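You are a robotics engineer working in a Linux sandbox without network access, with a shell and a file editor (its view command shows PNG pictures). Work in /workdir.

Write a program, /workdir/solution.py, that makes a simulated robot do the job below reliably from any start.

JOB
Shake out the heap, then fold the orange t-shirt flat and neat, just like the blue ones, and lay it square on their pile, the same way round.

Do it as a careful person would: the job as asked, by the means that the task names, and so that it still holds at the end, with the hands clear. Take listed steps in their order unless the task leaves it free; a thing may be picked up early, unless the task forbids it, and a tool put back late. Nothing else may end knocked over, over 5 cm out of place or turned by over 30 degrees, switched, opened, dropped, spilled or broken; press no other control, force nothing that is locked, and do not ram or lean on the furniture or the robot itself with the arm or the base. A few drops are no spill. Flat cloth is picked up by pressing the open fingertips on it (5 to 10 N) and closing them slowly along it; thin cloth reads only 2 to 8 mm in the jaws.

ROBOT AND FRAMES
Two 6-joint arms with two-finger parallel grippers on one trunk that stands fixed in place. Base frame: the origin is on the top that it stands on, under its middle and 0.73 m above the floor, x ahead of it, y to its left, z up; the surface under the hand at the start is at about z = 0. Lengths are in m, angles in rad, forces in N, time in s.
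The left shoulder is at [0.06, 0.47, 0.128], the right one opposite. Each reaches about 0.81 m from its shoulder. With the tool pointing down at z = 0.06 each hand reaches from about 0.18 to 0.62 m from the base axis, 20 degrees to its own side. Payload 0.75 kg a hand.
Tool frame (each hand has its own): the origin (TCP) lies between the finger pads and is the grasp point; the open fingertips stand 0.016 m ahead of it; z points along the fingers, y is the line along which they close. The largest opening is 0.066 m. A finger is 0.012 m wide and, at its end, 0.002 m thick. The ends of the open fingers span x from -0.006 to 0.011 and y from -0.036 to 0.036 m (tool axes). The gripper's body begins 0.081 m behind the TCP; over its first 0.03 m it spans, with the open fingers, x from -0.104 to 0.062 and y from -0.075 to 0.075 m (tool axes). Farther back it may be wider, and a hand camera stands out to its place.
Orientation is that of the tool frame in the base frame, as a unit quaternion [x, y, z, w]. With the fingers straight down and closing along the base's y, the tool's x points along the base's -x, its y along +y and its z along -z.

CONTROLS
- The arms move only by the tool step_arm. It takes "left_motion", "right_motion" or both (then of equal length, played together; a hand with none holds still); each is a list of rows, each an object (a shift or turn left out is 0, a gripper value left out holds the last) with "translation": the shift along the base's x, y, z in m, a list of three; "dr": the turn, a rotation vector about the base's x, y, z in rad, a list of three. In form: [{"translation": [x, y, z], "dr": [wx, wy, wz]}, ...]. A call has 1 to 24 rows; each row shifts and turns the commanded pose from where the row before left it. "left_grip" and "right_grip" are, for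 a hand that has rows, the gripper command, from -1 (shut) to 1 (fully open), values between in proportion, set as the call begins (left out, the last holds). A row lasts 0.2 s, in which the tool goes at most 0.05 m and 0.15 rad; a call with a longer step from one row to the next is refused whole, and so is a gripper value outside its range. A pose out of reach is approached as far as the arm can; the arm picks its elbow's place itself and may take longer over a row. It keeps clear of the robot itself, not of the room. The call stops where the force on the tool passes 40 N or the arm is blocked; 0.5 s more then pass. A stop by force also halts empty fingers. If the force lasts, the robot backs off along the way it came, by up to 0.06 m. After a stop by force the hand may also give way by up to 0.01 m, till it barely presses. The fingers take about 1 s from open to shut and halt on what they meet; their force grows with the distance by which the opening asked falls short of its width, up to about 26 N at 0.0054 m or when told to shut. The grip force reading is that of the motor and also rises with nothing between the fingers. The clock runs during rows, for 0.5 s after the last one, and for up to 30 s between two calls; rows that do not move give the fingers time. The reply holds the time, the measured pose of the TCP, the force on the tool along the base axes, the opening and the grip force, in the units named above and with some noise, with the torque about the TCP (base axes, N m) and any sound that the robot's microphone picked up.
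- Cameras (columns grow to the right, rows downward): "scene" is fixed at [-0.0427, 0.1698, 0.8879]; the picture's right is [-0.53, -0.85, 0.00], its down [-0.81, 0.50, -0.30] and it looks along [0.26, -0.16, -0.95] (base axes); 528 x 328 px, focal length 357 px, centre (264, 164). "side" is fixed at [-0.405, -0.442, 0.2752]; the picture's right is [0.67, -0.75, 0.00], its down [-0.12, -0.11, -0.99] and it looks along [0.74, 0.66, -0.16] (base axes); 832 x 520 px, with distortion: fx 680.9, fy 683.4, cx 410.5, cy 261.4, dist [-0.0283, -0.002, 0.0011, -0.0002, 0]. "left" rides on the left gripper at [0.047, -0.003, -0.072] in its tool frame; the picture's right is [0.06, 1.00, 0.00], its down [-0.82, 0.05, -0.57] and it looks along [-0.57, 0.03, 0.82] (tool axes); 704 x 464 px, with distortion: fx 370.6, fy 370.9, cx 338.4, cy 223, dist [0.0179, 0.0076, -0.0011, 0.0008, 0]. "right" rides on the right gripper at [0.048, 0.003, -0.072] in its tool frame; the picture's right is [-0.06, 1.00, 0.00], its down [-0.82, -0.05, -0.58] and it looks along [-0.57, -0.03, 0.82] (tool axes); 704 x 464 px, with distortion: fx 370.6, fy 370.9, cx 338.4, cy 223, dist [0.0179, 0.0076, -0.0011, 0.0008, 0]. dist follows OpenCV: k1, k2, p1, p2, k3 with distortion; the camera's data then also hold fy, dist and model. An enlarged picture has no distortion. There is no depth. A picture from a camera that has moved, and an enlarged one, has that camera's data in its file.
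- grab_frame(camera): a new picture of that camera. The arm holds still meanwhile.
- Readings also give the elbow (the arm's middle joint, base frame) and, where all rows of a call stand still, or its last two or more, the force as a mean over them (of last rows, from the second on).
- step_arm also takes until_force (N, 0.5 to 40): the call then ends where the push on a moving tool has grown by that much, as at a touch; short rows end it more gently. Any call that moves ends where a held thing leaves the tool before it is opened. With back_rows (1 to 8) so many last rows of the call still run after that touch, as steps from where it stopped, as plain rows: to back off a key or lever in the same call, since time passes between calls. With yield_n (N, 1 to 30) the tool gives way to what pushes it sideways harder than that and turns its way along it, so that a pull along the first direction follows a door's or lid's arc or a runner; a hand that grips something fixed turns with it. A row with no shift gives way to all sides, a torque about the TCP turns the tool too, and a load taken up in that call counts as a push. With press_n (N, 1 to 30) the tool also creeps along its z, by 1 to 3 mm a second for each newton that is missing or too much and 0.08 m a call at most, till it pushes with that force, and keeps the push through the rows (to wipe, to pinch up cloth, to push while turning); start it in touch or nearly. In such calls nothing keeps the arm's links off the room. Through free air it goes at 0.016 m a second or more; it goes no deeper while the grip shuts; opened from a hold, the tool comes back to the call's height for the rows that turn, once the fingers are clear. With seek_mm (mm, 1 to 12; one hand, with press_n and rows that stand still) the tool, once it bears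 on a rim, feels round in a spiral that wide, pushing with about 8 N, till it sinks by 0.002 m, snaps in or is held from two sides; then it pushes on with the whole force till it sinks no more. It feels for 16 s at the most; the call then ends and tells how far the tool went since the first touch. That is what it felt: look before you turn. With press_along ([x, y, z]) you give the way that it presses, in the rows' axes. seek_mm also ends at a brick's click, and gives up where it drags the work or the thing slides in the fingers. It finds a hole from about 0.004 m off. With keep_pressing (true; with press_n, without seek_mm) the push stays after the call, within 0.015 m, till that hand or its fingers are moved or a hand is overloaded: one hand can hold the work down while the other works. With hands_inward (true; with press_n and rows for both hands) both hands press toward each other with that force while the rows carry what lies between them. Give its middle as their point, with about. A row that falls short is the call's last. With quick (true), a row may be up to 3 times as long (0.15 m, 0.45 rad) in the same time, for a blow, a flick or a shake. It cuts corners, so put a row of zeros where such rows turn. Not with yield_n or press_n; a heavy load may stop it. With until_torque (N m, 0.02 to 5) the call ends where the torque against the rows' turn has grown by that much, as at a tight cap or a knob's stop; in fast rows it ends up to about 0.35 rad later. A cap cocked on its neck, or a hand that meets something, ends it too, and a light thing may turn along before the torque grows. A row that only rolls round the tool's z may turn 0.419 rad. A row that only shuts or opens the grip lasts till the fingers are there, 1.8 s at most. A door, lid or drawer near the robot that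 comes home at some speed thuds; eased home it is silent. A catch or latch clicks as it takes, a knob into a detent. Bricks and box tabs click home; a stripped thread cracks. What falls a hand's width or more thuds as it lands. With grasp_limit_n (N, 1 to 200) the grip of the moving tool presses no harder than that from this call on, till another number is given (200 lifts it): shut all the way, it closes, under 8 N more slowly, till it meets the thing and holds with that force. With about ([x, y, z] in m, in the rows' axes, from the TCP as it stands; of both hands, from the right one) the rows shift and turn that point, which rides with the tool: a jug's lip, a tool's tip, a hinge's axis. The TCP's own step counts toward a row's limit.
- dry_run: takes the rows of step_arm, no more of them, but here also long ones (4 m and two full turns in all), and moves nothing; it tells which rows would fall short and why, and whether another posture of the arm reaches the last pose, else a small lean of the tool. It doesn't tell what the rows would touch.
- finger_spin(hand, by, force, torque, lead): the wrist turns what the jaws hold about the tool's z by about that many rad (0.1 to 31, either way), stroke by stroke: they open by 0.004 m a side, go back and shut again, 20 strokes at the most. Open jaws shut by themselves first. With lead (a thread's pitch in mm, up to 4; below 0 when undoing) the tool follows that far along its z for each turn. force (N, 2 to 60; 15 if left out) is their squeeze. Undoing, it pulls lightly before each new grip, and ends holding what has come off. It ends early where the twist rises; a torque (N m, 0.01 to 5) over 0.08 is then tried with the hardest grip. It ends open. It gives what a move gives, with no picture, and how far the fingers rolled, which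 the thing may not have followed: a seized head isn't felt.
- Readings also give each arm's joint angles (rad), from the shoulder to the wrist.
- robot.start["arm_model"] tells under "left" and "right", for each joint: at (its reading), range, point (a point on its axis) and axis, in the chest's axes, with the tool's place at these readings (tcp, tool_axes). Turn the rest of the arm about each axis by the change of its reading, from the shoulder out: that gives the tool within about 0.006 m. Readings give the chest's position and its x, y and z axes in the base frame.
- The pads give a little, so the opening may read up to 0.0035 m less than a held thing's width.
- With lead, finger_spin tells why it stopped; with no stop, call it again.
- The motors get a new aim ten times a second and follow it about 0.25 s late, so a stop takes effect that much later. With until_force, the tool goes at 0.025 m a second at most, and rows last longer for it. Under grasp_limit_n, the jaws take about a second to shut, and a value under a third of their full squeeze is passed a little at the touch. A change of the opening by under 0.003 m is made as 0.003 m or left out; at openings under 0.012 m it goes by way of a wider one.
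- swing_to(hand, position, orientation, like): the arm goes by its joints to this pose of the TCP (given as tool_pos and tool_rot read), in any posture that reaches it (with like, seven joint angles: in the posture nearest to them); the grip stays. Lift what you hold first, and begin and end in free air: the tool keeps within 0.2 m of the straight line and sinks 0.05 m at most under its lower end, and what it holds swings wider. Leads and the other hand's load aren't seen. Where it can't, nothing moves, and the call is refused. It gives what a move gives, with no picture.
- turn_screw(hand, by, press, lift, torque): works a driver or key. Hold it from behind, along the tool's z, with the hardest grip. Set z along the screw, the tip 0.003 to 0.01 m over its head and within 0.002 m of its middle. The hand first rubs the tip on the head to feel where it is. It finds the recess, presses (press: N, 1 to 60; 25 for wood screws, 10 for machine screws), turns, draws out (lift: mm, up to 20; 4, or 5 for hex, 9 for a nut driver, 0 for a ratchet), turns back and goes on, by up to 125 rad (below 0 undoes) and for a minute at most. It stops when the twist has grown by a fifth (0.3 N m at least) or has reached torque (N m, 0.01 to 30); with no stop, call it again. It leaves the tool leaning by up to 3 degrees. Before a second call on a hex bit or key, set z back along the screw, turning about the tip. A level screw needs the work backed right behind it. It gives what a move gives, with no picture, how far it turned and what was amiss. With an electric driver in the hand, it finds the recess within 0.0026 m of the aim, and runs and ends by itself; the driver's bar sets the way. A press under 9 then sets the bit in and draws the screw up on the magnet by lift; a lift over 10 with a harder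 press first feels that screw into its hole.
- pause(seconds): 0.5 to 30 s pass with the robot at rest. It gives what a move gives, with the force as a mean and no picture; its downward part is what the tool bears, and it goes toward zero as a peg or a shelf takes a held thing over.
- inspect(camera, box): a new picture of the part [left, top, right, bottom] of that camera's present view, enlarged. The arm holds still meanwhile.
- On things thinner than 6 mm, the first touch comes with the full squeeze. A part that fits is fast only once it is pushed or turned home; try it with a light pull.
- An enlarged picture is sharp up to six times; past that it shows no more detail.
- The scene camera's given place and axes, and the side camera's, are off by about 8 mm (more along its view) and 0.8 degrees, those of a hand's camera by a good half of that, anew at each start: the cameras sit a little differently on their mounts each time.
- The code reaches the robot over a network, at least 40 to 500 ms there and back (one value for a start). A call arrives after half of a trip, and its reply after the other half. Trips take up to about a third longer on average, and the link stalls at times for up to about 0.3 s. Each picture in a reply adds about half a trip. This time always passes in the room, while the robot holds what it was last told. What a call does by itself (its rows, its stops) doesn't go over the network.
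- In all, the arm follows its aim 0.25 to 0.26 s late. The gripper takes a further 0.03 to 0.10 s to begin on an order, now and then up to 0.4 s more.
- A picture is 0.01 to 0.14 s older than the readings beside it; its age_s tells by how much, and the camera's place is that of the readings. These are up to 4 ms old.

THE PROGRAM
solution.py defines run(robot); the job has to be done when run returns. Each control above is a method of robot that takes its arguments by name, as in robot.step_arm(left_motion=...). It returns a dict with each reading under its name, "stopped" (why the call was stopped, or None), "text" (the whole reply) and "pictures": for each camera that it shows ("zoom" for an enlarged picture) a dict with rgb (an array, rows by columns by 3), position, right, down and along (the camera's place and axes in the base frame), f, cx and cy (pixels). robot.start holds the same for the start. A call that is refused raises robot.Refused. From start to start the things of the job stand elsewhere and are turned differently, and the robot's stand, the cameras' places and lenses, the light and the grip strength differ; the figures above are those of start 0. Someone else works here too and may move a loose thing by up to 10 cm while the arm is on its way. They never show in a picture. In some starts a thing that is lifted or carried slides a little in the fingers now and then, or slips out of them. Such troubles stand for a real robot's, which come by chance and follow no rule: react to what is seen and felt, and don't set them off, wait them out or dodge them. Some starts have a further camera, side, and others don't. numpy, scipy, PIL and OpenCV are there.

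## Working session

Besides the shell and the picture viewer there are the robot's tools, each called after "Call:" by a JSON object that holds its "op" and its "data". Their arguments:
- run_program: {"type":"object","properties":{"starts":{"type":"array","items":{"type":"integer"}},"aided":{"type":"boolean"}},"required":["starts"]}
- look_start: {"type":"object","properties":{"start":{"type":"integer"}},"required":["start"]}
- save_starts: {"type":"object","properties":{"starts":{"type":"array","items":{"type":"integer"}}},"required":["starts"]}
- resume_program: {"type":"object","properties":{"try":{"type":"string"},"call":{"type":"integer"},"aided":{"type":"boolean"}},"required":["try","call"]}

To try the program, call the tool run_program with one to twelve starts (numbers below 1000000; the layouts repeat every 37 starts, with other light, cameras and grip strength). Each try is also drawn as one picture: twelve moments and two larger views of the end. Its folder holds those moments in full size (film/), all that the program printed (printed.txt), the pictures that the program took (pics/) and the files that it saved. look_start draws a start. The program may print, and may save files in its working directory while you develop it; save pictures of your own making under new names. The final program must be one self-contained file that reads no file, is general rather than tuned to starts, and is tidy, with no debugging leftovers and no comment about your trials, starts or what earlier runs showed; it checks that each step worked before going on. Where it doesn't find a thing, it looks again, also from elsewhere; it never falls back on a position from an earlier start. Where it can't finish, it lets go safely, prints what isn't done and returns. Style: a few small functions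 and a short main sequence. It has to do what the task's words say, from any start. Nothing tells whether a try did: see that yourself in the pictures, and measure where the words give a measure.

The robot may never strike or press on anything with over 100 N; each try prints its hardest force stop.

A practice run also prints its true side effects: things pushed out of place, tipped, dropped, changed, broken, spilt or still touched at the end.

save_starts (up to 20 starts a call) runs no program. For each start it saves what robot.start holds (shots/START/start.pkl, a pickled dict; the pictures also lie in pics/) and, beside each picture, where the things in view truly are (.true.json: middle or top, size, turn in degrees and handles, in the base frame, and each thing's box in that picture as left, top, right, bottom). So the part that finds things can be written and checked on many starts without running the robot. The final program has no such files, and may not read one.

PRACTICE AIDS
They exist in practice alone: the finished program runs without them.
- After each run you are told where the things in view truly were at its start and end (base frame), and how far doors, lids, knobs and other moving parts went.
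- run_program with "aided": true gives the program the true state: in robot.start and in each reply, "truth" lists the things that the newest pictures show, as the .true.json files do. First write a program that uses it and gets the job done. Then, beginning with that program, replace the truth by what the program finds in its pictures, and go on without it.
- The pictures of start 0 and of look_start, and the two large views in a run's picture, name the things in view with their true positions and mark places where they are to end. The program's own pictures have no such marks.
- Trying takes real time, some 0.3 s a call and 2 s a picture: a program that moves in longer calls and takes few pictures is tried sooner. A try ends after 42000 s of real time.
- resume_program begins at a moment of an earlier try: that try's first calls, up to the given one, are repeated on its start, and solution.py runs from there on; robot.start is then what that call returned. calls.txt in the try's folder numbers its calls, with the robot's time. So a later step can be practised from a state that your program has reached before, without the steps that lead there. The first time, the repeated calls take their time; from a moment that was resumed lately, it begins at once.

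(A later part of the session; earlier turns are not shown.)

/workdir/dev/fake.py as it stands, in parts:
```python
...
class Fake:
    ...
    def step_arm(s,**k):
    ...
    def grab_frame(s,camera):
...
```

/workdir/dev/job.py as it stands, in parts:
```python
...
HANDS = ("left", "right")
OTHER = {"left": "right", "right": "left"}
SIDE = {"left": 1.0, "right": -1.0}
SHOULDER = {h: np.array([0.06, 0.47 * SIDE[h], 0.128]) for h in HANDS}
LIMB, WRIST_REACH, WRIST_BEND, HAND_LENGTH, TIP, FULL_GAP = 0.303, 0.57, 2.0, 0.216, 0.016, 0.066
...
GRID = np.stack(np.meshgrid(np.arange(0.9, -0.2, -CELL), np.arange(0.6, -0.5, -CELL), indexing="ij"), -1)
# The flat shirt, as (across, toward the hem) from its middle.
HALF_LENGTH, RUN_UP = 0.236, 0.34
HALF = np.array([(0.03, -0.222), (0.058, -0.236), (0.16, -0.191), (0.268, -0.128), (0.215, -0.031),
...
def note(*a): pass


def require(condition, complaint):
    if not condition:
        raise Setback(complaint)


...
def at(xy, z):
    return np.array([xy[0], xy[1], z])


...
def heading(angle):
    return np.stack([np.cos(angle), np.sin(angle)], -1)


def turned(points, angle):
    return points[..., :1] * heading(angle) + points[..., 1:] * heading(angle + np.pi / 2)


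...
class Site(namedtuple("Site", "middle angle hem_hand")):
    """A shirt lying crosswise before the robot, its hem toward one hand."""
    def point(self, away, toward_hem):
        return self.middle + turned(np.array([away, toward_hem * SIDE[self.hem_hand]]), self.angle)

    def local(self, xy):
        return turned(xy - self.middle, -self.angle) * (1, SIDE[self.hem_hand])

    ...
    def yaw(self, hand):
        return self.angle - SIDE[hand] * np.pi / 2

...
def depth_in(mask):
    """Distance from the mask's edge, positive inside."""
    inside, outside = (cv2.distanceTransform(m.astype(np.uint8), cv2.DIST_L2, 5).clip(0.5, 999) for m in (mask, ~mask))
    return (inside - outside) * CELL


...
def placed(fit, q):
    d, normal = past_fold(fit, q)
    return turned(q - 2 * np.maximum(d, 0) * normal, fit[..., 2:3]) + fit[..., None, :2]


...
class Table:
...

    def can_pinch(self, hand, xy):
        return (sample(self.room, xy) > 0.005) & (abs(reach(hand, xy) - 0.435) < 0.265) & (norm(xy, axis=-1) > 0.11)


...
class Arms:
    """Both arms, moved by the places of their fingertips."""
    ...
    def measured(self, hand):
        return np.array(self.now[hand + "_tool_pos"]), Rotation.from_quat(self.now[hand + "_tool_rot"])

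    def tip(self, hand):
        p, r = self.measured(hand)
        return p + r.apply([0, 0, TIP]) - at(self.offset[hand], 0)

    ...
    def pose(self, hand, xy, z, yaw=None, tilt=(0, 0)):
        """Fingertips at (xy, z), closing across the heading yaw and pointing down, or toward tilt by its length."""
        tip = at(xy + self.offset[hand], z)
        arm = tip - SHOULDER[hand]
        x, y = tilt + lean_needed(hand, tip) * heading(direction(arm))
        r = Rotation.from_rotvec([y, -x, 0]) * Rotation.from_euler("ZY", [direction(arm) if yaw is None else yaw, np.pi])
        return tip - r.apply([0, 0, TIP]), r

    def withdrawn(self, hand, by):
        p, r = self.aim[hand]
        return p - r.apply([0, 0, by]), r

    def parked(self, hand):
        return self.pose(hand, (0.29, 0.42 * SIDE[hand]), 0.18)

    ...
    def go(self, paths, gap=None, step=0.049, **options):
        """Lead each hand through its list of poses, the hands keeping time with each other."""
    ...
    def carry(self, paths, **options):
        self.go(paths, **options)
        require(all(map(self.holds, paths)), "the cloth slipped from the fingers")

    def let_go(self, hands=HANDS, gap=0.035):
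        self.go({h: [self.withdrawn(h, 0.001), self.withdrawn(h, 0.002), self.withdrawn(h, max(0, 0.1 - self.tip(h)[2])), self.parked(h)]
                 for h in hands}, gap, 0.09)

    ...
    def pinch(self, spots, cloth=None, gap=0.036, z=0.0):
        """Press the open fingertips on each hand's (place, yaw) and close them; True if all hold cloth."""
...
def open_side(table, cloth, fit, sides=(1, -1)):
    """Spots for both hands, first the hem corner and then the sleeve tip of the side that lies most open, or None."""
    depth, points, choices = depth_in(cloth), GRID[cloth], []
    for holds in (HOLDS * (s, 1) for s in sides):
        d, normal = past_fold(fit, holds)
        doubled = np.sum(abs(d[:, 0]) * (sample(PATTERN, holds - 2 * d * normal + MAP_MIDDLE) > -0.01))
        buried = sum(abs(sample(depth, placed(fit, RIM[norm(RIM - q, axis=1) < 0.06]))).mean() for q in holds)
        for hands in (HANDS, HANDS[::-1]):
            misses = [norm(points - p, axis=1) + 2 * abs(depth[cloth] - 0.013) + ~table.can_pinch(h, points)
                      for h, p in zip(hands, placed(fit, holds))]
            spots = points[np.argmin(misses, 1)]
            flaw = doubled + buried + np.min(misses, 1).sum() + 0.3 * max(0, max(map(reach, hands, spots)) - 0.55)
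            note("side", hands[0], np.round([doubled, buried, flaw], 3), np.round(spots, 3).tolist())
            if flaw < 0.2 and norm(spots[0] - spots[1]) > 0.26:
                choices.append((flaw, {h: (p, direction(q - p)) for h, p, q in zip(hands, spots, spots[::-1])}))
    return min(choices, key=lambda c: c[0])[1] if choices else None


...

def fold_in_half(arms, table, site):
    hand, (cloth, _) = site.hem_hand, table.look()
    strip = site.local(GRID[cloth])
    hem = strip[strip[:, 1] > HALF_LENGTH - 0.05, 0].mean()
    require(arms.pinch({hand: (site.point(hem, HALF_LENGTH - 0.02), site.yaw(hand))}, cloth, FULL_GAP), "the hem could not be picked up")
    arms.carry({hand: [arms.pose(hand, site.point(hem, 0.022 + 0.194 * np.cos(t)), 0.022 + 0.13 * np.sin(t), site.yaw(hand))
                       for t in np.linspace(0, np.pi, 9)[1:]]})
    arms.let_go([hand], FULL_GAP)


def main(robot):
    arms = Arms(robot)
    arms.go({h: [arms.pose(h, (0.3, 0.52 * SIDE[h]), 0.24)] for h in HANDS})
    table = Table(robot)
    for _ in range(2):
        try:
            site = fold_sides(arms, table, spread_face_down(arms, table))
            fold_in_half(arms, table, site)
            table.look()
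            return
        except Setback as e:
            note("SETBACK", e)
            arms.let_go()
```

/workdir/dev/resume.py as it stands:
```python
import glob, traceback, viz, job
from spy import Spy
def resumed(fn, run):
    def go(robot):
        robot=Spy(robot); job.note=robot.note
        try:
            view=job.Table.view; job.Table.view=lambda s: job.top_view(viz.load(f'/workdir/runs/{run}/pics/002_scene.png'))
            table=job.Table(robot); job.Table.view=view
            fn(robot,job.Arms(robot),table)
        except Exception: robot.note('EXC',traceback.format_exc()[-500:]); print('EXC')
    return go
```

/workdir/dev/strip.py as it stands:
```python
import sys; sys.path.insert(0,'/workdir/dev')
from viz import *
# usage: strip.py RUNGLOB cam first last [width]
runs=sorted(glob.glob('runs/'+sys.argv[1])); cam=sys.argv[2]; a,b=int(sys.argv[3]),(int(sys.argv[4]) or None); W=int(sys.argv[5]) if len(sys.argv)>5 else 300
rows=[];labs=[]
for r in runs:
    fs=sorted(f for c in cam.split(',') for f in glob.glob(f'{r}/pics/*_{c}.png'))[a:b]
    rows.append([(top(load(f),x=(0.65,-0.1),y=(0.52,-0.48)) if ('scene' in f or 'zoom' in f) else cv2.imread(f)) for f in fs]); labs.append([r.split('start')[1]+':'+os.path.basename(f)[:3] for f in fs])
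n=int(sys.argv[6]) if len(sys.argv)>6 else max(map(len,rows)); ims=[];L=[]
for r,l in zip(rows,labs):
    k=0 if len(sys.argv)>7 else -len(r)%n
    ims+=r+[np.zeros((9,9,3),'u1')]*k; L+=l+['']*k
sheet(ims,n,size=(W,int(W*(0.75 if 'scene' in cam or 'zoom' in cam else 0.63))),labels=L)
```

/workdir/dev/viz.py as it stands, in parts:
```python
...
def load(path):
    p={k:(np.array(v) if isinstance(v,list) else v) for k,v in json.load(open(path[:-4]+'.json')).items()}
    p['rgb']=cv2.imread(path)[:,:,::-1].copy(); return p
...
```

```bash
cd /workdir && grep -v TRUTH runs/009_start0/log.txt | cut -c1-230; rm -f pics/m0.png; python3 dev/strip.py '009*' scene 0 0 400 4 1; ls runs/009_start0/pics
```

```text
site left [ 0.218 -0.035 -0.018] 0.0
site left [0.205 0.008 0.177] 1.2
site right [ 0.206 -0.005 -0.329] 11.7
1 grab_frame camera=scene w=1
fit [0.184, -0.054, 0.879, 2.291, 0.077] 0.55 area 0.13
side left [0.017 0.013 0.085] [[0.104, 0.198], [0.436, 0.064]]
side right [0.017 0.013 0.09 ] [[0.104, 0.198], [0.436, 0.064]]
side left [0.2   0.103 0.393] [[0.328, 0.046], [0.13, -0.314]]
side right [0.2   0.103 0.52 ] [[0.328, 0.046], [0.122, -0.226]]
2 step_arm left=9 right=9 left_grip=0.09 right_grip=0.09 quick=True w=5 t=68.9 L[0.1105, 0.1963, 0.0936] F[1.2, -0.2, 4.4] g=0.0344 R[0.4333, 0.0532, 0.0826] F[-11.5, -17.5, -1.9] g=0.0347
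3 grab_frame camera=left w=6
sight left [0.104 0.198] [-0.028 -0.012] 0.015
4 grab_frame camera=right w=7
sight right [0.436 0.064] [-0.016 -0.014] 0.102
5 step_arm left=7 right=7 keep_pressing=True press_n=5 w=16 t=72.6 L[0.0823, 0.1833, 0.0188] F[0.7, -1.4, 7.1] g=0.0347 R[0.4214, 0.0454, 0.0221] F[0.1, -0.5, 10.5] g=0.0344
6 step_arm left=4 right=4 left_grip=-1.0 right_grip=-1.0 w=46 t=75.6 L[0.0822, 0.1827, 0.0186] F[0.3, -2.5, 9.3] g=0.0031 R[0.4176, 0.0477, 0.0217] F[9.2, 14.9, 11.5] g=0.0034
7 step_arm left=9 right=9 quick=True w=73 t=78.4 L[0.3822, 0.2074, 0.5163] F[-8.0, 5.4, -14.6] g=0.0022 R[0.4173, -0.1471, 0.5347] F[-1.9, -0.9, -8.1] g=0.0031
8 step_arm left=5 right=5 quick=True w=87 t=80.3 L[0.4484, 0.2129, 0.5391] F[-0.5, 0.4, 3.0] g=0.0022 R[0.4692, -0.1461, 0.583] F[-10.2, -6.8, -15.0] g=0.0031
9 step_arm left=20 right=20 w=132 t=85.4 L[0.0143, 0.1862, 0.0461] F[0.7, -1.6, 5.1] g=0.0022 R[-0.0055, -0.1643, 0.0584] F[0.6, 2.0, 5.2] g=0.0028
10 grab_frame camera=scene w=137
laid [0.185, 0.003, 0.244, 3.124, 1.007] 0.3 short 0.015 print False squeeze 1
flap left [-0.097  0.225  0.093  0.035]
flap right [-0.213 -0.105  0.106  0.127]
11 step_arm left=10 right=10 w=168 t=89.0 L[0.0473, 0.1917, 0.0319] F[-0.7, -2.0, 3.4] g=0.0022 R[0.2024, -0.1128, 0.0354] F[-8.3, -8.5, 0.0] g=0.0028
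12 step_arm left=10 right=10 left_grip=0.06 right_grip=0.06 quick=True w=186 t=92.3 L[0.2636, 0.4051, 0.1929] F[-2.0, 0.7, -6.3] g=0.0353 R[0.2724, -0.429, 0.1978] F[9.6, 1.6, 3.3] g=0.035
13 grab_frame camera=scene w=187
fit [0.185, 0.004, 0.238, 3.13, 0.109] 0.35 area 0.14
side left [0.    0.011 0.034] [[0.286, 0.246], [0.458, -0.06]]
side right [0.    0.011 0.132] [[0.298, 0.188], [0.458, -0.06]]
14 step_arm left=11 right=11 left_grip=0.09 right_grip=0.09 quick=True w=190 t=96.3 L[0.2627, 0.2342, 0.0878] F[0.0, -0.4, 4.7] g=0.0353 R[0.4375, -0.0779, 0.0876] F[-14.0, -15.9, -3.3] g=0.035
15 grab_frame camera=left w=190
sight left [0.286 0.246] [-0.022 -0.018] 0.018
16 grab_frame camera=right w=192
sight right [ 0.458 -0.06 ] [-0.016 -0.012] 0.07
17 step_arm left=6 right=6 keep_pressing=True press_n=5 w=201 t=99.8 L[0.2692, 0.2268, 0.019] F[1.3, -0.7, 15.2] g=0.0353 R[0.4399, -0.0733, 0.0189] F[4.4, 3.7, 13.2] g=0.0347
18 step_arm left=4 right=4 left_grip=-1.0 right_grip=-1.0 w=266 t=106.3 L[0.2688, 0.2264, 0.019] F[-0.5, -0.9, 3.3] g=0.004 R[0.4401, -0.0731, 0.0189] F[-0.8, -0.7, 10.4] g=0.0077
flap left [0.159 0.208 0.084 0.075]
flap right [ 0.248 -0.127  0.105  0.142]
19 step_arm left=11 right=11 w=322 t=109.5 L[0.1332, 0.1904, 0.035] F[0.1, -1.0, 3.7] g=0.004 R[0.1672, -0.1397, 0.0348] F[-0.1, 1.4, 5.7] g=0.0034
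20 step_arm left=10 right=10 left_grip=0.06 right_grip=0.06 quick=True w=352 t=113.7 L[0.2699, 0.3989, 0.1999] F[-6.0, 2.4, -4.7] g=0.035 R[0.2672, -0.4318, 0.1952] F[-5.8, -1.8, -4.5] g=0.0353
21 grab_frame camera=scene w=353
22 step_arm left=6 left_grip=1.0 quick=True w=355 t=116.5 L[0.1079, 0.195, 0.0964] F[1.2, -0.7, 4.5] g=0.066
23 grab_frame camera=left w=356
sight left [0.123 0.211] [-0.024 -0.01 ] 0.002
24 step_arm left=6 keep_pressing=True press_n=5 w=363 t=119.3 L[0.1059, 0.2028, 0.0208] F[0.4, -0.9, 5.7] g=0.066
25 step_arm left=7 left_grip=-1.0 w=404 t=126.5 L[0.1053, 0.203, 0.0185] F[0.5, 1.7, 2.3] g=0.005
26 step_arm left=16 w=438 t=130.6 L[0.1941, -0.1661, 0.0336] F[-4.5, 17.1, 5.0] g=0.005
27 step_arm left=10 left_grip=1.0 quick=True w=473 t=134.3 L[0.2725, 0.4064, 0.1925] F[6.4, -1.4, -0.2] g=0.066
Site(middle=array([0.1853, 0.0043]), angle=np.float64(0.2381204400545012), hem_hand='left')
28 grab_frame camera=scene w=474
035_scene.json
035_scene.png
036_scene.json
036_scene.png
038_left.json
038_left.png
039_right.json
039_right.png
048_scene.json
048_scene.png
052_scene.json
052_scene.png
054_left.json
054_left.png
055_right.json
055_right.png
063_scene.json
063_scene.png
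065_left.json
065_left.png
072_scene.json
072_scene.png
```

View /workdir/pics/m0.png

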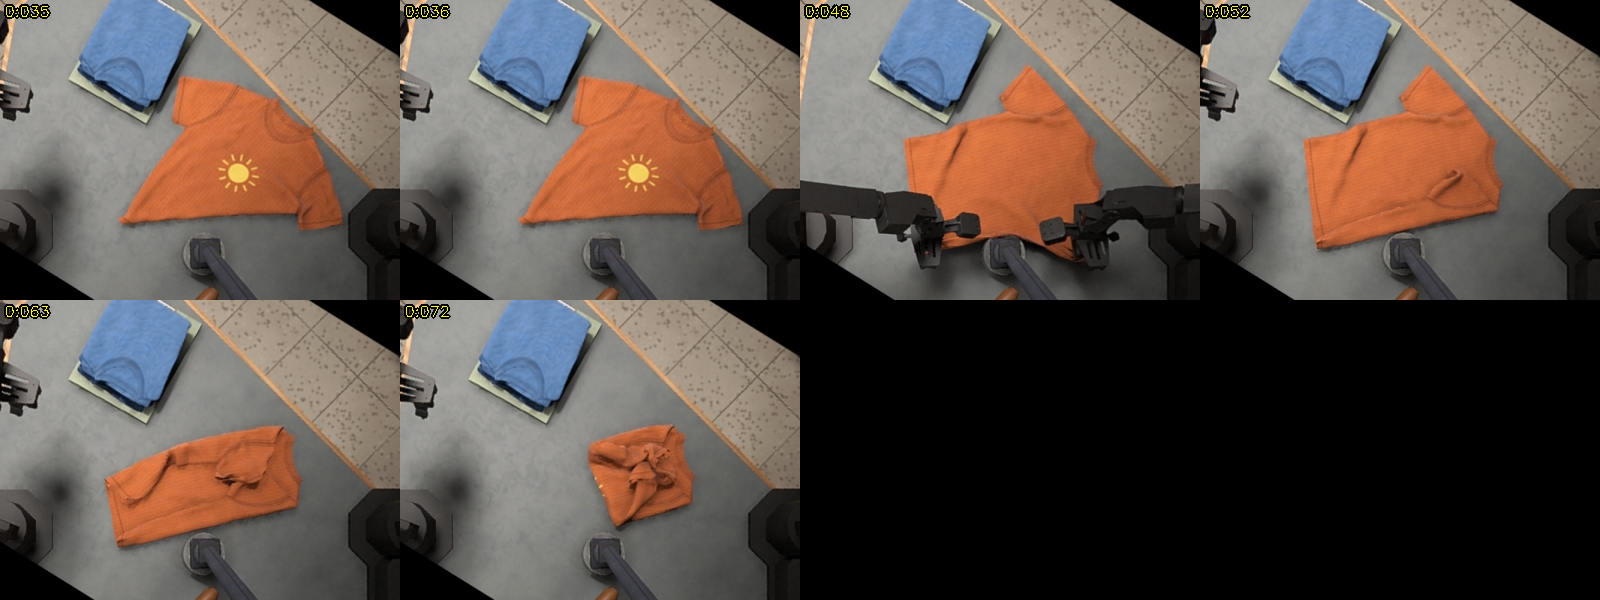

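View /workdir/runs/009_start0/film.png

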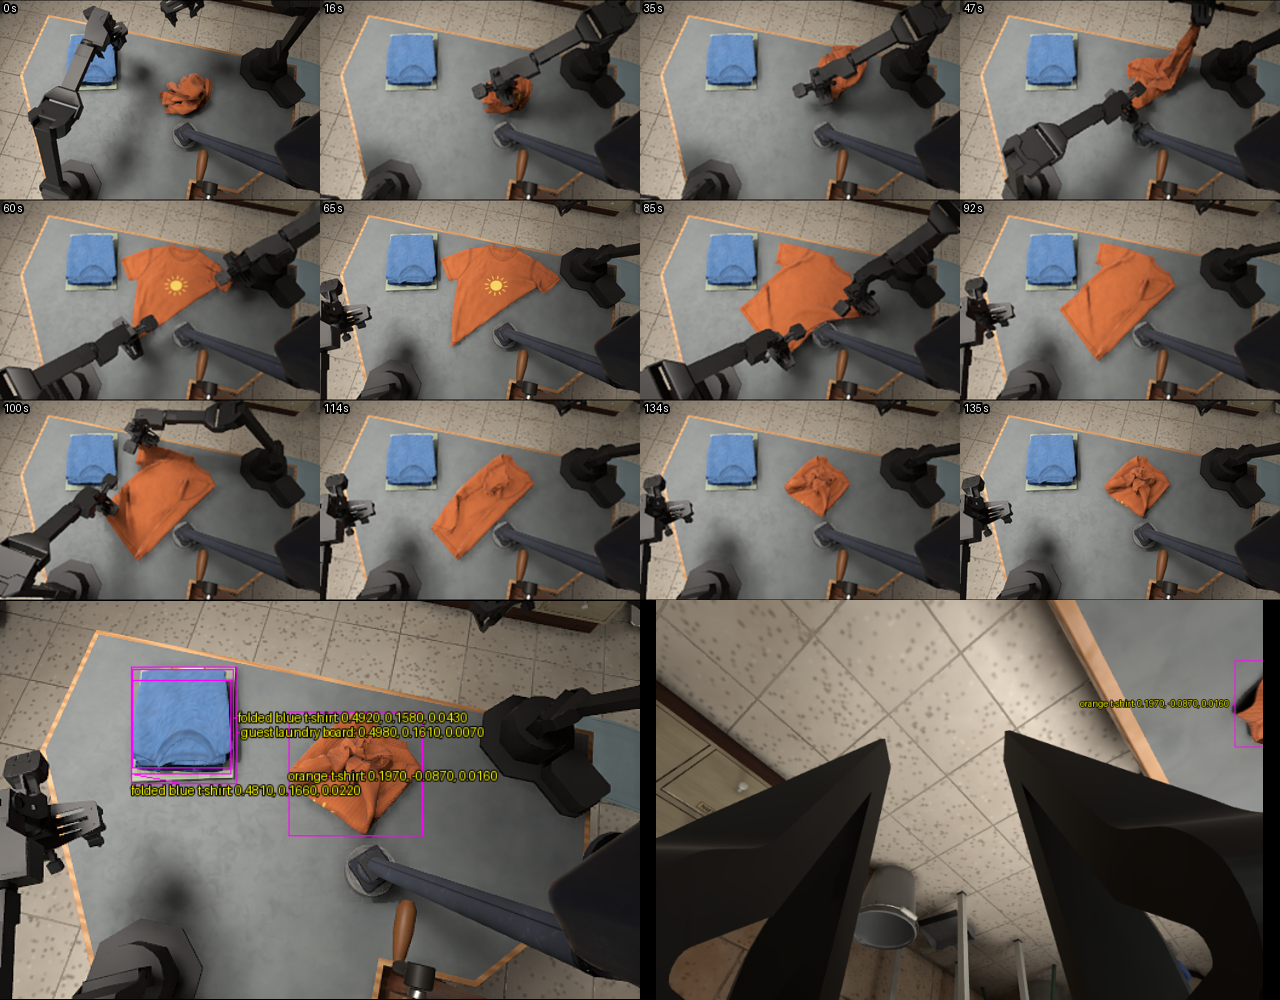

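```bash
cd /workdir && ls shots | tr '\n' ' '; ls shots/3/pics; python3 - <<'E'
import json,glob,numpy as np
from numpy.linalg import norm
out={}
for n in range(37):
    T=[]
    for f in glob.glob(f'shots/{n}/pics/*.true.json'):
        d=json.load(open(f)); T+=d if isinstance(d,list) else d.get('things',[])
    B=[t for t in T if 'blue' in t['name']]
    if n==3: print(B[:1])
    if not B: print(n,'none'); continue
    key=[k for k in B[0] if 'middle' in k or k=='top'][0]
    b=max(B,key=lambda t:t[key][2]); c=np.array(b[key][:2]); y=np.radians([v for k,v in b.items() if 'turn' in k][0])
    w=np.array([np.cos(y),np.sin(y)]); u=np.array([w[1],-w[0]])
    R=np.array([.06,-.47]);L=np.array([.06,.47])
    out[n]=[*c,y]
    print(n,c,round(np.degrees(y)),'R fold %.3f collar %.3f | L fold %.3f collar %.3f'%(norm(c-.107*w+.122*u-R),norm(c-.107*w-.122*u-R),norm(c+.107*w+.122*u-L),norm(c+.107*w-.122*u-L)))
json.dump(out,open('dev/piles.json','w'))
E
sed -n 40,56p runs/009_start0/calls.txt | cut -c1-100
```

```text
0 1 10 11 12 13 14 15 16 17 18 19 2 20 21 22 23 24 25 26 27 28 29 3 30 31 32 33 34 35 36 37 38 39 4 5 6 7 8 9 000_left.json
000_left.png
000_left.true.json
000_right.json
000_right.png
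000_right.true.json
000_scene.json
000_scene.png
000_scene.true.json
000_side.json
000_side.png
000_side.true.json
40 96.7 s grab_frame
41 97.4 s grab_frame
42 99.8 s step_arm
43 106.3 s step_arm
44 109.5 s step_arm
45 113.7 s step_arm
46 114.1 s grab_frame
47 116.5 s step_arm
48 116.9 s grab_frame
49 119.3 s step_arm
50 126.5 s step_arm
51 130.6 s step_arm
52 134.3 s step_arm
53 134.7 s grab_frameTraceback (most recent call last):
  File "<stdin>", line 11, in <module>
IndexError: list index out of range
```

```bash
cd /workdir && head -c 900 shots/0/pics/000_scene.true.json | tr -d ' \n'; grep -l blue shots/*/pics/*.true.json | cut -d/ -f2 | sort -un | tr '\n' ' '
```

```text
{"time_s":0.0,"things":[{"name":"oranget-shirt","centre":[0.138,-0.108,0.036],"corners":[[0.084,-0.191,0.01],[0.15,-0.235,0.011],[0.212,-0.014,0.006],[0.117,0.015,0.017]],"top_z":0.13,"own_corners":[[0.186,-0.167,0.002],[0.117,-0.121,0.002],[0.201,-0.022,0.001],[0.121,-0.205,0.001]],"lies_open":0.17,"neck":[0.114,-0.001,0.001],"box":[263,119,352,188]},{"name":"foldedbluet-shirt","centre":[0.492,0.158,0.043],"size":[0.215,0.244,0.021],"yaw":62.0,"tilt":0,"foot_top_z":[0.033,0.053],"box":[109,56,192,136]},{"name":"foldedbluet-shirt","centre":[0.481,0.166,0.022],"size":[0.215,0.244,0.021],"yaw":59.0,"tilt":0,"foot_top_z":[0.01,0.034],"box":[134,125,190,142]},{"name":"guestlaundryboard","centre":[0.498,0.161,0.007],"size":[0.22,0.28,0.013],"yaw":60.0,"tilt":0,"foot_top_z":[0.0,00 1 2 3 4 5 6 7 8 9 10 11 12 13 14 15 16 17 18 19 20 21 22 23 24 25 26 27 28 29 30 31 32 33 34 35 36 37 38 39 
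```

```bash
cd /workdir && python3 - <<'E'
import json,glob,numpy as np
from numpy.linalg import norm
out={}
for n in range(37):
    T=[]
    for f in glob.glob(f'shots/{n}/pics/*.true.json'): T+=json.load(open(f))['things']
    B=[t for t in T if 'blue' in t['name']]
    b=max(B,key=lambda t:t['centre'][2]); c=np.array(b['centre'][:2]); y=np.radians(b['yaw'])
    w=np.array([np.cos(y),np.sin(y)]); u=np.array([w[1],-w[0]])
    R=np.array([.06,-.47]);L=np.array([.06,.47])
    out[n]=[*c,y]
    print(n,b['centre'],round(np.degrees(y)),'Rf %.2f Rc %.2f Lf %.2f'%(norm(c-.107*w+.122*u-R),norm(c-.107*w-.122*u-R),norm(c+.107*w+.122*u-L)),end=' |\n'[n%2+1])
json.dump(out,open('dev/piles.json','w'))
E
```

```text
0 [0.492, 0.158, 0.043] 62 Rf 0.68 Rc 0.65 Lf 0.65|1 [0.481, 0.167, 0.043] 47 Rf 0.65 Rc 0.69 Lf 0.66
2 [0.554, 0.258, 0.043] 28 Rf 0.73 Rc 0.86 Lf 0.70|3 [0.555, 0.255, 0.043] 45 Rf 0.76 Rc 0.81 Lf 0.69
4 [0.507, 0.178, 0.043] 52 Rf 0.68 Rc 0.70 Lf 0.67|5 [0.555, 0.254, 0.043] 34 Rf 0.74 Rc 0.84 Lf 0.70
6 [0.557, 0.228, 0.043] 43 Rf 0.73 Rc 0.79 Lf 0.71|7 [0.554, 0.253, 0.043] 49 Rf 0.76 Rc 0.79 Lf 0.69
8 [0.56, 0.239, 0.043] 46 Rf 0.75 Rc 0.79 Lf 0.70|9 [0.425, 0.111, 0.043] 56 Rf 0.59 Rc 0.60 Lf 0.63
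10 [0.573, 0.246, 0.043] 22 Rf 0.73 Rc 0.87 Lf 0.72|11 [0.563, 0.24, 0.043] 38 Rf 0.74 Rc 0.82 Lf 0.71
12 [0.503, 0.169, 0.043] 37 Rf 0.64 Rc 0.73 Lf 0.69|13 [0.561, 0.257, 0.043] 49 Rf 0.77 Rc 0.80 Lf 0.70
14 [0.558, 0.243, 0.043] 43 Rf 0.75 Rc 0.80 Lf 0.70|15 [0.564, 0.241, 0.043] 56 Rf 0.78 Rc 0.77 Lf 0.70
16 [0.546, 0.241, 0.043] 53 Rf 0.76 Rc 0.77 Lf 0.68|17 [0.498, 0.175, 0.043] 53 Rf 0.68 Rc 0.69 Lf 0.66
18 [0.552, 0.254, 0.043] 47 Rf 0.76 Rc 0.80 Lf 0.69|19 [0.506, 0.177, 0.043] 60 Rf 0.70 Rc 0.68 Lf 0.66
20 [0.57, 0.239, 0.043] 35 Rf 0.74 Rc 0.83 Lf 0.72|21 [0.565, 0.249, 0.043] 30 Rf 0.73 Rc 0.85 Lf 0.71
22 [0.549, 0.246, 0.043] 44 Rf 0.74 Rc 0.80 Lf 0.69|23 [0.572, 0.238, 0.043] 54 Rf 0.78 Rc 0.78 Lf 0.71
24 [0.488, 0.189, 0.043] 40 Rf 0.65 Rc 0.73 Lf 0.66|25 [0.504, 0.178, 0.043] 48 Rf 0.67 Rc 0.71 Lf 0.67
26 [0.554, 0.233, 0.043] 60 Rf 0.77 Rc 0.75 Lf 0.68|27 [0.554, 0.235, 0.043] 47 Rf 0.75 Rc 0.78 Lf 0.70
28 [0.559, 0.243, 0.043] 42 Rf 0.74 Rc 0.81 Lf 0.70|29 [0.567, 0.234, 0.043] 43 Rf 0.75 Rc 0.80 Lf 0.71
30 [0.499, 0.174, 0.043] 33 Rf 0.64 Rc 0.74 Lf 0.69|31 [0.422, 0.11, 0.043] 41 Rf 0.55 Rc 0.63 Lf 0.65
32 [0.561, 0.242, 0.043] 40 Rf 0.74 Rc 0.81 Lf 0.71|33 [0.555, 0.254, 0.043] 52 Rf 0.77 Rc 0.79 Lf 0.69
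34 [0.575, 0.244, 0.043] 39 Rf 0.75 Rc 0.82 Lf 0.72|35 [0.57, 0.242, 0.043] 50 Rf 0.77 Rc 0.79 Lf 0.71
36 [0.572, 0.249, 0.043] 47 Rf 0.77 Rc 0.80 Lf 0.71|
```

```bash
cd /workdir && python3 - <<'E'
import re
s=open('dev/job.py').read()
a=s.index('def fold_in_half'); b=s.index('def main')
s=s[:a]+'''def box_of(mask, site):
    """The rectangle that the mask covers, as a site turned about like the given one, and its half sizes."""
    points = GRID[mask]
    angles = site.angle + np.arange(-0.4, 0.4, 0.01)
    bounds = np.array([np.percentile(turned(points, -a), (3, 97), 0) for a in angles])
    best = np.argmin(np.ptp(bounds, axis=1).prod(1))
    return Site(turned(bounds[best].mean(0), angles[best]), angles[best], site.hem_hand), np.ptp(bounds[best], axis=0) / 1.88


def take_corners(arms, table, site, near_hand, yaw):
    """Pinch the two corners at the hem's end of the folded shirt."""
    cloth, _ = table.look()
    site, half = box_of(cloth, site)
    note("box", site, (2 * half).round(3))
    spots = {h: (table.hold_near(cloth, h, site.point(a * (half[0] - 0.014), half[1] - 0.016))[0], yaw(site, h))
             for h, a in ((near_hand, -1), (OTHER[near_hand], 1))}
    require(arms.pinch(spots, cloth), "the folded shirt could not be picked up")
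    return site, half


def fold_in_half(arms, table, site):
    site, _ = take_corners(arms, table, site, site.hem_hand, Site.yaw)
    held = {h: site.local(arms.tip(h)[:2]) for h in HANDS}
    note("held", held)
    arms.carry({h: [arms.pose(h, site.point(a, 0.015 + (b - 0.015) * np.cos(t)), 0.025 + 0.65 * b * np.sin(t), site.yaw(h))
                    for t in np.linspace(0, np.pi, 9)[1:]] for h, (a, b) in held.items()})
    arms.let_go()
    return site


def lay_on_pile(arms, table, site, pile):
    """Lift the shirt by its folded end, which turns its front up, and draw it onto the pile."""
    def across(s):
        return s.angle + np.pi * (s.hem_hand == "right")
    yaws = {"left": -1.2, "right": 0.0}
    site, half = take_corners(arms, table, site, OTHER[site.hem_hand], lambda s, h: across(s) + yaws[h])
    middle, span = (arms.tip("left") + arms.tip("right"))[:2] / 2, norm(arms.tip("left") - arms.tip("right"))
    ends = {h: pile.point(SIDE[h] * span / 2, 0.11) for h in HANDS}

    def hanging(h, slant, above):
        way = heading(pile.angle - np.pi / 2 + slant)
        drop = (ends[h] - pile.point(-0.107, -0.122)) @ way
        return at(ends[h] - drop * way, PILE_TOP + drop + above)
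    slant = next((s for s in np.arange(0, 0.45, 0.02) if norm(hanging("right", s, 0.01) - SHOULDER["right"]) < 0.795), 0.45)
    note("slant", slant, "span", span)
    up = {h: [arms.pose(h, arms.tip(h)[:2] + (0.06, 0), 0.3, across(site) + yaws[h])] for h in HANDS}
    for t in np.linspace(0, 1, 5)[1:]:
        angle = across(site) + t * (pile.angle + slant - across(site))
        centre = (1 - t) * (middle + (0.06, 0)) + t * np.mean([hanging(h, slant, 0)[:2] for h in HANDS], 0)
        for h in HANDS:
            up[h].append(arms.pose(h, centre + SIDE[h] * span / 2 * heading(angle) - 0.02 * heading(pile.angle), 0.335, angle + yaws[h]))
    arms.carry(up)
    look(arms)
    for way in (lambda h: [hanging(h, slant, 0.02), hanging(h, slant, -0.005)], lambda h: [at(ends[h], PILE_TOP + 0.02)]):
        arms.carry({h: [arms.pose(h, p[:2], p[2], pile.angle + yaws[h]) for p in way(h)] for h in HANDS}, step=0.03)
        look(arms)
    arms.let_go()


def look(arms): pass


'''+s[b:]
s=s.replace('''    def can_pinch(self''','''    def hold_near(self, cloth, hand, xy):
        """The spot just inside the cloth's edge that the hand can pinch nearest to xy, and how far off it is."""
        points = GRID[cloth]
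        misses = norm(points - xy, axis=1) + 2 * abs(depth_in(cloth)[cloth] - 0.013) + ~self.can_pinch(hand, points)
        return points[misses.argmin()], misses.min()

    def can_pinch(self''')
s=s.replace('''            misses = [norm(points - p, axis=1) + 2 * abs(depth[cloth] - 0.013) + ~table.can_pinch(h, points)
                      for h, p in zip(hands, placed(fit, holds))]
            spots = points[np.argmin(misses, 1)]
            flaw = doubled + buried + np.min(misses, 1).sum() +''','''            spots, misses = zip(*(table.hold_near(cloth, h, p) for h, p in zip(hands, placed(fit, holds))))
            flaw = doubled + buried + sum(misses) +''').replace("depth, points, choices = depth_in(cloth), GRID[cloth], []","depth, choices = depth_in(cloth), []")
s=s.replace("HALF_LENGTH, RUN_UP = 0.236, 0.34","PILE_TOP, RUN_UP = 0.053, 0.34")
s=s.replace("self.withdrawn(h, max(0, 0.1 - self.tip(h)[2]))","self.withdrawn(h, 0.07 * (self.tip(h)[2] < 0.15))")
open('dev/job.py','w').write(s)
import pickle
m=pickle.load(open('shots/0/start.pkl','rb'))['arm_model']['right']
print(m if not isinstance(m,dict) else {k:(v if k!='joints' else [(j['range'],) for j in v]) for k,v in m.items()})
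E
cat > solution.py <<'E'
import sys; sys.path.insert(0,'/workdir/dev')
from job import *
import job
from resume import resumed
def f(robot,arms,table):
    arms.offset={'left':np.array([-0.022,-0.014]),'right':np.array([-0.016,-0.012])}
    try:
        for wr,d in((0.57,0.76),(0.58,0.785),(0.59,0.798),(0.596,0.806)):
            job.WRIST_REACH=wr; robot.note('try',wr,d)
            for b,z in((1.05,0.3),(0.8,0.11)):
                xy=SHOULDER['right'][:2]+heading(b)*np.sqrt(d*d-(z-0.128)**2)-arms.offset['right']
                arms.go({'right':[arms.pose('right',xy,z)]})
                robot.note('  err',(arms.tip('right')-at(xy,z)).round(3),arms.now['right_joint angles'])
    except Setback as e: robot.note(e)
    job.WRIST_REACH=0.57
    arms.go({'right':[arms.pose('right',(0.4,-0.1),0.2),arms.parked('right')]})
    site=Site(np.array([0.1853,0.0043]),0.238,'left')
    site=fold_in_half(arms, table, site)
    job.look=lambda a:[robot.grab_frame(camera=c) for c in('side','scene')]
    lay_on_pile(arms,table,site,Site(np.array([0.492+0.018,0.158+0.013]),np.radians(62),'right'))
    job.look(arms)
run=resumed(f,'008_start0')
E
```

```text
{'at': [0.87668, 0.14905, 0.0, 1.22417, 0.0, 1.78006, 0.87546], 'range': [[-3.05433, 3.05433], [-1.81514, 1.22173], [0.0, 0.0], [0.03491, 3.10669], [-3.05433, 3.05433], [-1.8326, 2.19911], [-3.05433, 3.05433]], 'point': [[0.06, -0.47, -0.048], [0.06, -0.47, 0.0], [0.06, -0.47, 0.0], [0.1262, -0.3905, 0.2879], [0.2516, -0.2398, 0.3271], [0.3143, -0.1644, 0.3467], [0.3136, -0.1653, 0.242]], 'axis': [[0.0, 0.0, 1.0], [-0.7686, 0.6397, 0.0], [0.0, 0.0, 0.0], [-0.7686, 0.6397, 0.0], [0.6272, 0.7537, 0.1962], [-0.7686, 0.6397, 0.0], [-0.0075, -0.009, -0.9999]], 'slides': [False, False, False, False, False, False, False], 'tcp': [0.3129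, -0.1662, 0.147], 'tool_axes': [[-1.0, -0.0004, 0.0067], [-0.0005, 1.0, -0.009], [-0.0067, -0.009, -0.9999]]}
```

Call:
{"op": "resume_program", "data": {"try": "009_start0", "call": 45, "aided": true}}

```text
start 0: the program ran to its end; ended at 135 s after 9 calls; force stops 1, the hardest at 40 N; side effects: none; picture: runs/010_start0/film.png
truly, at the start (base frame, m): orange t-shirt middle [0.138, -0.108, 0.036], its own corners (two of the hem, then the upper outer ends) [[0.186, -0.167, 0.002], [0.117, -0.121, 0.002], [0.201, -0.022, 0.001], [0.121, -0.205, 0.001]], the middle of its top edge [0.114, -0.001, 0.001], 17% lying open; folded blue t-shirt middle [0.492, 0.158, 0.043], turned 62.0 degrees; folded blue t-shirt middle [0.481, 0.166, 0.022], turned 59.0 degrees; guest laundry board middle [0.498, 0.161, 0.007], turned 60.0 degrees
truly, at the end (base frame, m): orange t-shirt middle [0.174, -0.021, 0.008], its own corners (two of the hem, then the upper outer ends) [[0.037, 0.198, 0.012], [0.135, 0.179, 0.023], [0.19, -0.136, 0.036], [0.221, -0.12, 0.005]], the middle of its top edge [0.237, -0.229, 0.002], 54% lying open; folded blue t-shirt middle [0.492, 0.157, 0.043], turned 61.0 degrees; guest laundry board middle [0.498, 0.161, 0.007], turned 60.0 degrees; folded blue t-shirt middle [0.481, 0.166, 0.022], turned 59.0 degrees
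truly, parts that move: airer winch crank turns from 0 (shut) to 1440 (open) degrees: 0 at the start, 0 to 0 on the way, 0 at the end
EXC
```

```bash
cd /workdir && grep -v -e TRUTH -e ^site runs/010_start0/log.txt | cut -c1-330
```

```text
try 0.57 0.76
1 step_arm right=13 w=4 t=117.6 R[0.4274, 0.156, 0.2955] F[-10.4, -17.3, -5.1] g=0.0353
  err [ 0.007 -0.003 -0.008] [1.035, 0.66, 0.0, 0.878, 0.075, 0.251, -0.061]
2 step_arm right=6 w=5 t=119.8 R[0.5811, 0.0626, 0.1115] F[-16.2, -15.9, -1.4] g=0.0353
  err [ 0.002 -0.002 -0.006] [0.791, 0.909, 0.0, 0.881, 0.091, 0.241, -0.08]
try 0.58 0.785
3 step_arm right=6 w=7 t=121.8 R[0.4415, 0.1848, 0.2673] F[-3.7, -4.5, -2.8] g=0.0353
  err [ 0.008  0.004 -0.034] [1.038, 0.815, 0.0, 0.763, 0.157, 0.098, -0.141]
4 step_arm right=5 w=9 t=123.9 R[0.5903, 0.0762, 0.1432] F[-16.8, -6.8, 3.4] g=0.0353
  err [-0.006 -0.006  0.029] [0.798, 0.927, 0.0, 0.867, 0.332, 0.037, -0.333]
try 0.59 0.798
5 step_arm right=6 w=12 t=127.4 R[0.4401, 0.1932, 0.272] F[-2.8, -0.2, -5.9] g=0.0353
  err [ 0.     0.001 -0.028] [1.051, 0.85, 0.0, 0.738, 0.194, 0.002, -0.194]
6 step_arm right=6 w=14 t=129.5 R[0.5969, 0.086, 0.1389] F[-16.2, -18.0, 0.3] g=0.0353
  err [-0.008 -0.005  0.026] [0.803, 0.995, 0.0, 0.78, 0.0, 0.007, 0.002]
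try 0.596 0.806
7 step_arm right=6 w=16 t=131.6 R[0.4451, 0.1988, 0.2909] F[-0.4, -11.4, -2.7] g=0.0353
  err [ 0.001 -0.    -0.009] [1.049, 0.904, 0.0, 0.606, -0.173, 0.031, 0.168]
8 step_arm right=6 w=18 t=133.8 R[0.602, 0.091, 0.1201] F[-11.9, -21.1, 1.8] g=0.0353
  err [-0.009 -0.006  0.007] [0.801, 1.061, 0.0, 0.73, -0.119, -0.033, 0.112]
9 step_arm right=17 w=19 t=135.2 R[0.572, 0.0593, 0.0813] F[-12.1, -13.7, 1.3] g=0.0353 !! stopped in row 4 (right hand): the force on the tool passed its limit at 40 N (the readings are from after the stop); the commanded pose is now the measured one
EXC dev/job.py", line 349, in call
    require(not self.now["stopped"] and not strayed, self.now["stopped"] or "an arm fell short of its aim")
    ~~~~~~~^^^^^^^^^^^^^^^^^^^^^^^^^^^^^^^^^^^^^^^^^^^^^^^^^^^^^^^^^^^^^^^^^^^^^^^^^^^^^^^^^^^^^^^^^^^^^^^^
  File "/workdir/dev/job.py", line 37, in require
    raise Setback(complaint)
job.Setback: stopped in row 4 (right hand): the force on the tool passed its limit at 40 N (the readings are from after the stop); the commanded pose is now the measured one
```

```bash
cd /workdir && cat > solution.py <<'E'
import sys; sys.path.insert(0,'/workdir/dev')
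from job import *
import job
def run(robot):
    log=open('log.txt','w',buffering=1)
    arms=Arms(robot)
    def call(rows,gap,**o):
        grips = {} if gap is None else {h + "_grip": 2 * gap / FULL_GAP - 1 for h in rows}
        arms.now=r=robot.step_arm(**{h + "_motion": x for h, x in rows.items()}, **grips, **o)
        for h in rows:
            aim,turn=arms.aim[h]
            for row in rows[h]: aim, turn = aim + row["translation"], Rotation.from_rotvec(row["dr"]) * turn
            p,q=arms.measured(h)
            print(r['time_s'],h,list(o),'aim',aim.round(3),'err',((p-aim)*1000).round(),(q*turn.inv()).as_rotvec().round(2),'F',r[h+'_ft_force'],np.round(r[h+'_joint angles'],2)[[1,3,4,5]],[l for l in r['text'].split('\n') if not l.startswith(('left_','right_','chest','time_s'))],file=log)
            arms.aim[h]=(p,q) if r['stopped'] else (aim,turn)
    arms.call=call
    h='right'
    job.WRIST_REACH=0.585
    def P(b,d,z): return arms.pose(h,SHOULDER[h][:2]+heading(b)*np.sqrt(d*d-(z-0.128)**2),z)
    arms.go({'left':[arms.parked('left')]})
    print(sorted(arms.now.keys()),file=log)
    for a in((0.9,0.5,0.35),(1.0,0.79,0.35),(1.0,0.79,0.3),(0.75,0.79,0.16),(1.0,0.79,0.3),(1.0,0.79,0.3),(0.75,0.79,0.16),(0.75,0.72,0.2),(0.5,0.3,0.2)):
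        arms.go({h:[P(*a)]})
    xy=(0.3,-0.18)
    for keep in (True,False):
        arms.go({h:[arms.pose(h,xy,0.07)]},0.036)
        arms.go({h:[arms.pose(h,xy,0.025)]*6},press_n=5,press_along=[0,0,-1],**({'keep_pressing':True} if keep else {}))
        arms.go({h:[arms.withdrawn(h,0.0004*i) for i in range(1,5)]},0)
        arms.go({h:[arms.pose(h,xy,0.1)]})
        arms.go({h:[arms.pose(h,xy,0.2)]})
E
```

```text
(no output)
```

Call:
{"op": "run_program", "data": {"starts": [0], "aided": true}}

```text
start 0: the program ran to its end; ended at 38 s after 20 calls; force stops 0; side effects: none; picture: runs/011_start0/film.png
truly, at the start (base frame, m): orange t-shirt middle [0.138, -0.108, 0.036], its own corners (two of the hem, then the upper outer ends) [[0.186, -0.167, 0.002], [0.117, -0.121, 0.002], [0.201, -0.022, 0.001], [0.121, -0.205, 0.001]], the middle of its top edge [0.114, -0.001, 0.001], 17% lying open; folded blue t-shirt middle [0.492, 0.158, 0.043], turned 62.0 degrees; folded blue t-shirt middle [0.481, 0.166, 0.022], turned 59.0 degrees; guest laundry board middle [0.498, 0.161, 0.007], turned 60.0 degrees
truly, at the end (base frame, m): orange t-shirt middle [0.138, -0.108, 0.036], its own corners (two of the hem, then the upper outer ends) [[0.186, -0.167, 0.002], [0.117, -0.121, 0.002], [0.201, -0.022, 0.001], [0.121, -0.205, 0.001]], the middle of its top edge [0.114, -0.001, 0.001], 17% lying open; folded blue t-shirt middle [0.492, 0.158, 0.043], turned 62.0 degrees; folded blue t-shirt middle [0.481, 0.166, 0.022], turned 59.0 degrees; guest laundry board middle [0.498, 0.161, 0.007], turned 60.0 degrees
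```

```bash
cd /workdir && cut -c1-520 runs/011_start0/log.txt
```

```text
2.4 left [] aim [0.29  0.42  0.196] err [ 3. -5.  8.] [-0.02  0.    0.01] F [9.0, -1.2, 2.5] [-0.39  2.04  0.02  1.49] ["left joints allow a turn about the tool's z of: [2.967, -2.967]"]
['chest axes', 'chest position', "left joints allow a turn about the tool's z of", 'left_elbow', 'left_finger_gap', 'left_ft_force', 'left_ft_torque', 'left_gripper_force', 'left_joint angles', 'left_tool_pos', 'left_tool_rot', 'pictures', 'right_elbow', 'right_finger_gap', 'right_ft_force', 'right_ft_torque', 'right_gripper_force', 'right_joint angles', 'right_tool_pos', 'right_tool_rot', 'stopped', 'text', 'time_s', 'truth']
4.7 right [] aim [ 0.336 -0.122  0.366] err [-2. -1.  1.] [ 0.01  0.01 -0.  ] F [-9.5, -12.1, -13.8] [0.28 0.74 0.01 1.88] ["right joints allow a turn about the tool's z of: [2.967, -2.967]"]
7.7 right [] aim [0.461 0.155 0.35 ] err [ 1.  1. -8.] [-0.02  0.01  0.01] F [-14.3, -16.5, -3.7] [0.74 0.73 0.16 0.11] ["right joints allow a turn about the tool's z of: [3.316, -2.967]"]
9.0 right [] aim [0.468 0.165 0.301] err [-0.  2. -8.] [-0.01  0.01  0.02] F [-17.5, -15.9, -2.2] [0.81 0.72 0.18 0.11] ["right joints allow a turn about the tool's z of: [3.316, -2.967]"]
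11.1 right [] aim [0.626 0.057 0.164] err [-4.  2. -7.] [0.   0.01 0.01] F [-20.4, -11.9, 0.6] [0.97 0.74 0.16 0.09] ["right joints allow a turn about the tool's z of: [3.316, -2.967]"]
13.0 right [] aim [0.468 0.165 0.301] err [  6.   4. -45.] [-0.05  0.03  0.01] F [-0.3, 0.4, -5.5] [0.84 0.74 0.24 0.1 ] ["right joints allow a turn about the tool's z of: [3.316, -2.967]"]
14.1 right [] aim [0.468 0.165 0.301] err [  6.   5. -43.] [-0.05  0.03  0.01] F [-0.5, 0.0, -5.8] [0.84 0.74 0.24 0.1 ] ["right joints allow a turn about the tool's z of: [3.316, -2.967]"]
15.9 right [] aim [0.626 0.057 0.164] err [-2.  0. -7.] [-0.    0.01  0.01] F [-20.7, -11.2, 0.6] [0.97 0.74 0.17 0.1 ] ["right joints allow a turn about the tool's z of: [3.316, -2.967]"]
17.4 right [] aim [0.575 0.01  0.21 ] err [  1.   2. -38.] [-0.03  0.04  0.01] F [0.9, 0.5, -6.0] [0.8  0.75 0.02 0.74] ["right joints allow a turn about the tool's z of: [2.967, -2.967]"]
20.2 right [] aim [ 0.316 -0.33   0.216] err [ 0.  4. -1.] [0.01 0.01 0.  ] F [7.8, 5.2, 2.6] [-0.21  1.85  0.02  1.51] ["right joints allow a turn about the tool's z of: [2.967, -2.967]"]
22.1 right [] aim [ 0.3   -0.18   0.086] err [-2. -6.  5.] [ 0.    0.02 -0.01] F [-5.8, -8.7, 0.4] [0.14 1.87 0.01 1.14] ["right joints allow a turn about the tool's z of: [2.967, -2.967]"]
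24.1 right ['press_n', 'press_along', 'keep_pressing'] aim [ 0.3   -0.18   0.041] err [ 1.  0. -6.] [ 0.01  0.01 -0.  ] F [1.9, 0.0, 5.0] [0.24 1.94 0.02 0.96] ["right joints allow a turn about the tool's z of: [2.967, -2.967]"]
26.2 right [] aim [ 0.3   -0.18   0.043] err [ -1.  -0. -11.] [ 0.01  0.   -0.  ] F [2.4, 2.2, 2.5] [0.24 1.95 0.02 0.94] ["right joints allow a turn about the tool's z of: [2.967, -2.967]"]
27.7 right [] aim [ 0.3   -0.18   0.116] err [ -4.  -3. -29.] [-0.01  0.03 -0.  ] F [0.3, -0.7, -8.0] [0.16 1.85 0.02 1.16] ["right joints allow a turn about the tool's z of: [2.967, -2.967]"]
29.3 right [] aim [ 0.3   -0.18   0.216] err [ -1.   0. -27.] [-0.02  0.03 -0.  ] F [0.8, 0.2, -7.2] [0.08 1.6  0.02 1.49] ["right joints allow a turn about the tool's z of: [2.967, -2.967]"]
30.8 right [] aim [ 0.3   -0.18   0.086] err [-1.  2. -6.] [ 0.02  0.   -0.  ] F [2.0, 0.9, 4.2] [0.16 1.87 0.02 1.1 ] ["right joints allow a turn about the tool's z of: [2.967, -2.967]"]
32.9 right ['press_n', 'press_along'] aim [ 0.3   -0.18   0.041] err [ -1.   2. -22.] [ 0.01  0.   -0.01] F [1.5, 0.0, 4.6] [0.27 1.96 0.02 0.91] ["right joints allow a turn about the tool's z of: [2.967, -2.967]"]
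35.1 right [] aim [ 0.3   -0.18   0.043] err [ -2.   2. -25.] [ 0.01  0.01 -0.  ] F [-1.7, -1.7, 1.6] [0.27 1.96 0.02 0.91] ["right joints allow a turn about the tool's z of: [2.967, -2.967]"]
36.5 right [] aim [ 0.3   -0.18   0.116] err [ -4.  -1. -41.] [-0.02  0.03  0.  ] F [-0.1, 0.4, -6.5] [0.19 1.86 0.02 1.13] ["right joints allow a turn about the tool's z of: [2.967, -2.967]"]
38.0 right [] aim [ 0.3   -0.18   0.216] err [ -1.   4. -40.] [-0.02  0.03  0.  ] F [1.1, 0.2, -5.8] [0.1  1.62 0.01 1.46] ["right joints allow a turn about the tool's z of: [2.967, -2.967]"]
```

```bash
cd /workdir && cat runs/*/log.txt | grep -o '!! .*' | sed -E 's/[0-9.]+/N/g' | sort | uniq -c | sort -rn | cut -c1-330
```

```text
     41 !! left hand out of reach, approached as far as the arm can: row N (row N: joint N at its end (N is at the shoulder); short by N m and N rad)
     15 !! right hand out of reach, approached as far as the arm can: row N (row N: joint N at its end (N is at the shoulder); short by N m and N rad)
      5 !! stopped in row N (left hand): the force on the tool changed by as much as was asked; the commanded pose now lies on the row's line, as far along as the tool got
      2 !! stopped in row N (left hand): the force on the tool passed its limit at N N (the readings are from after the stop) (hand on the other arm); the commanded pose is now the measured one
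      1 !! stopped in row N (right hand): the force on the tool passed its limit at N N (the readings are from after the stop); the commanded pose is now the measured one
      1 !! stopped in row N (right hand): the force on the tool changed by as much as was asked; the commanded pose now lies on the row's line, as far along as the tool got
      1 !! right hand out of reach, approached as far as the arm can: row N (row N: joint N at its end (N is at the shoulder); short by N m and N rad) | stopped in row N (left hand): the held thing left the tool; the commanded pose is now the measured one
      1 !! left hand out of reach, approached as far as the arm can: row N (row N: the arm would meet the robot's body; short by N m and N rad)
```

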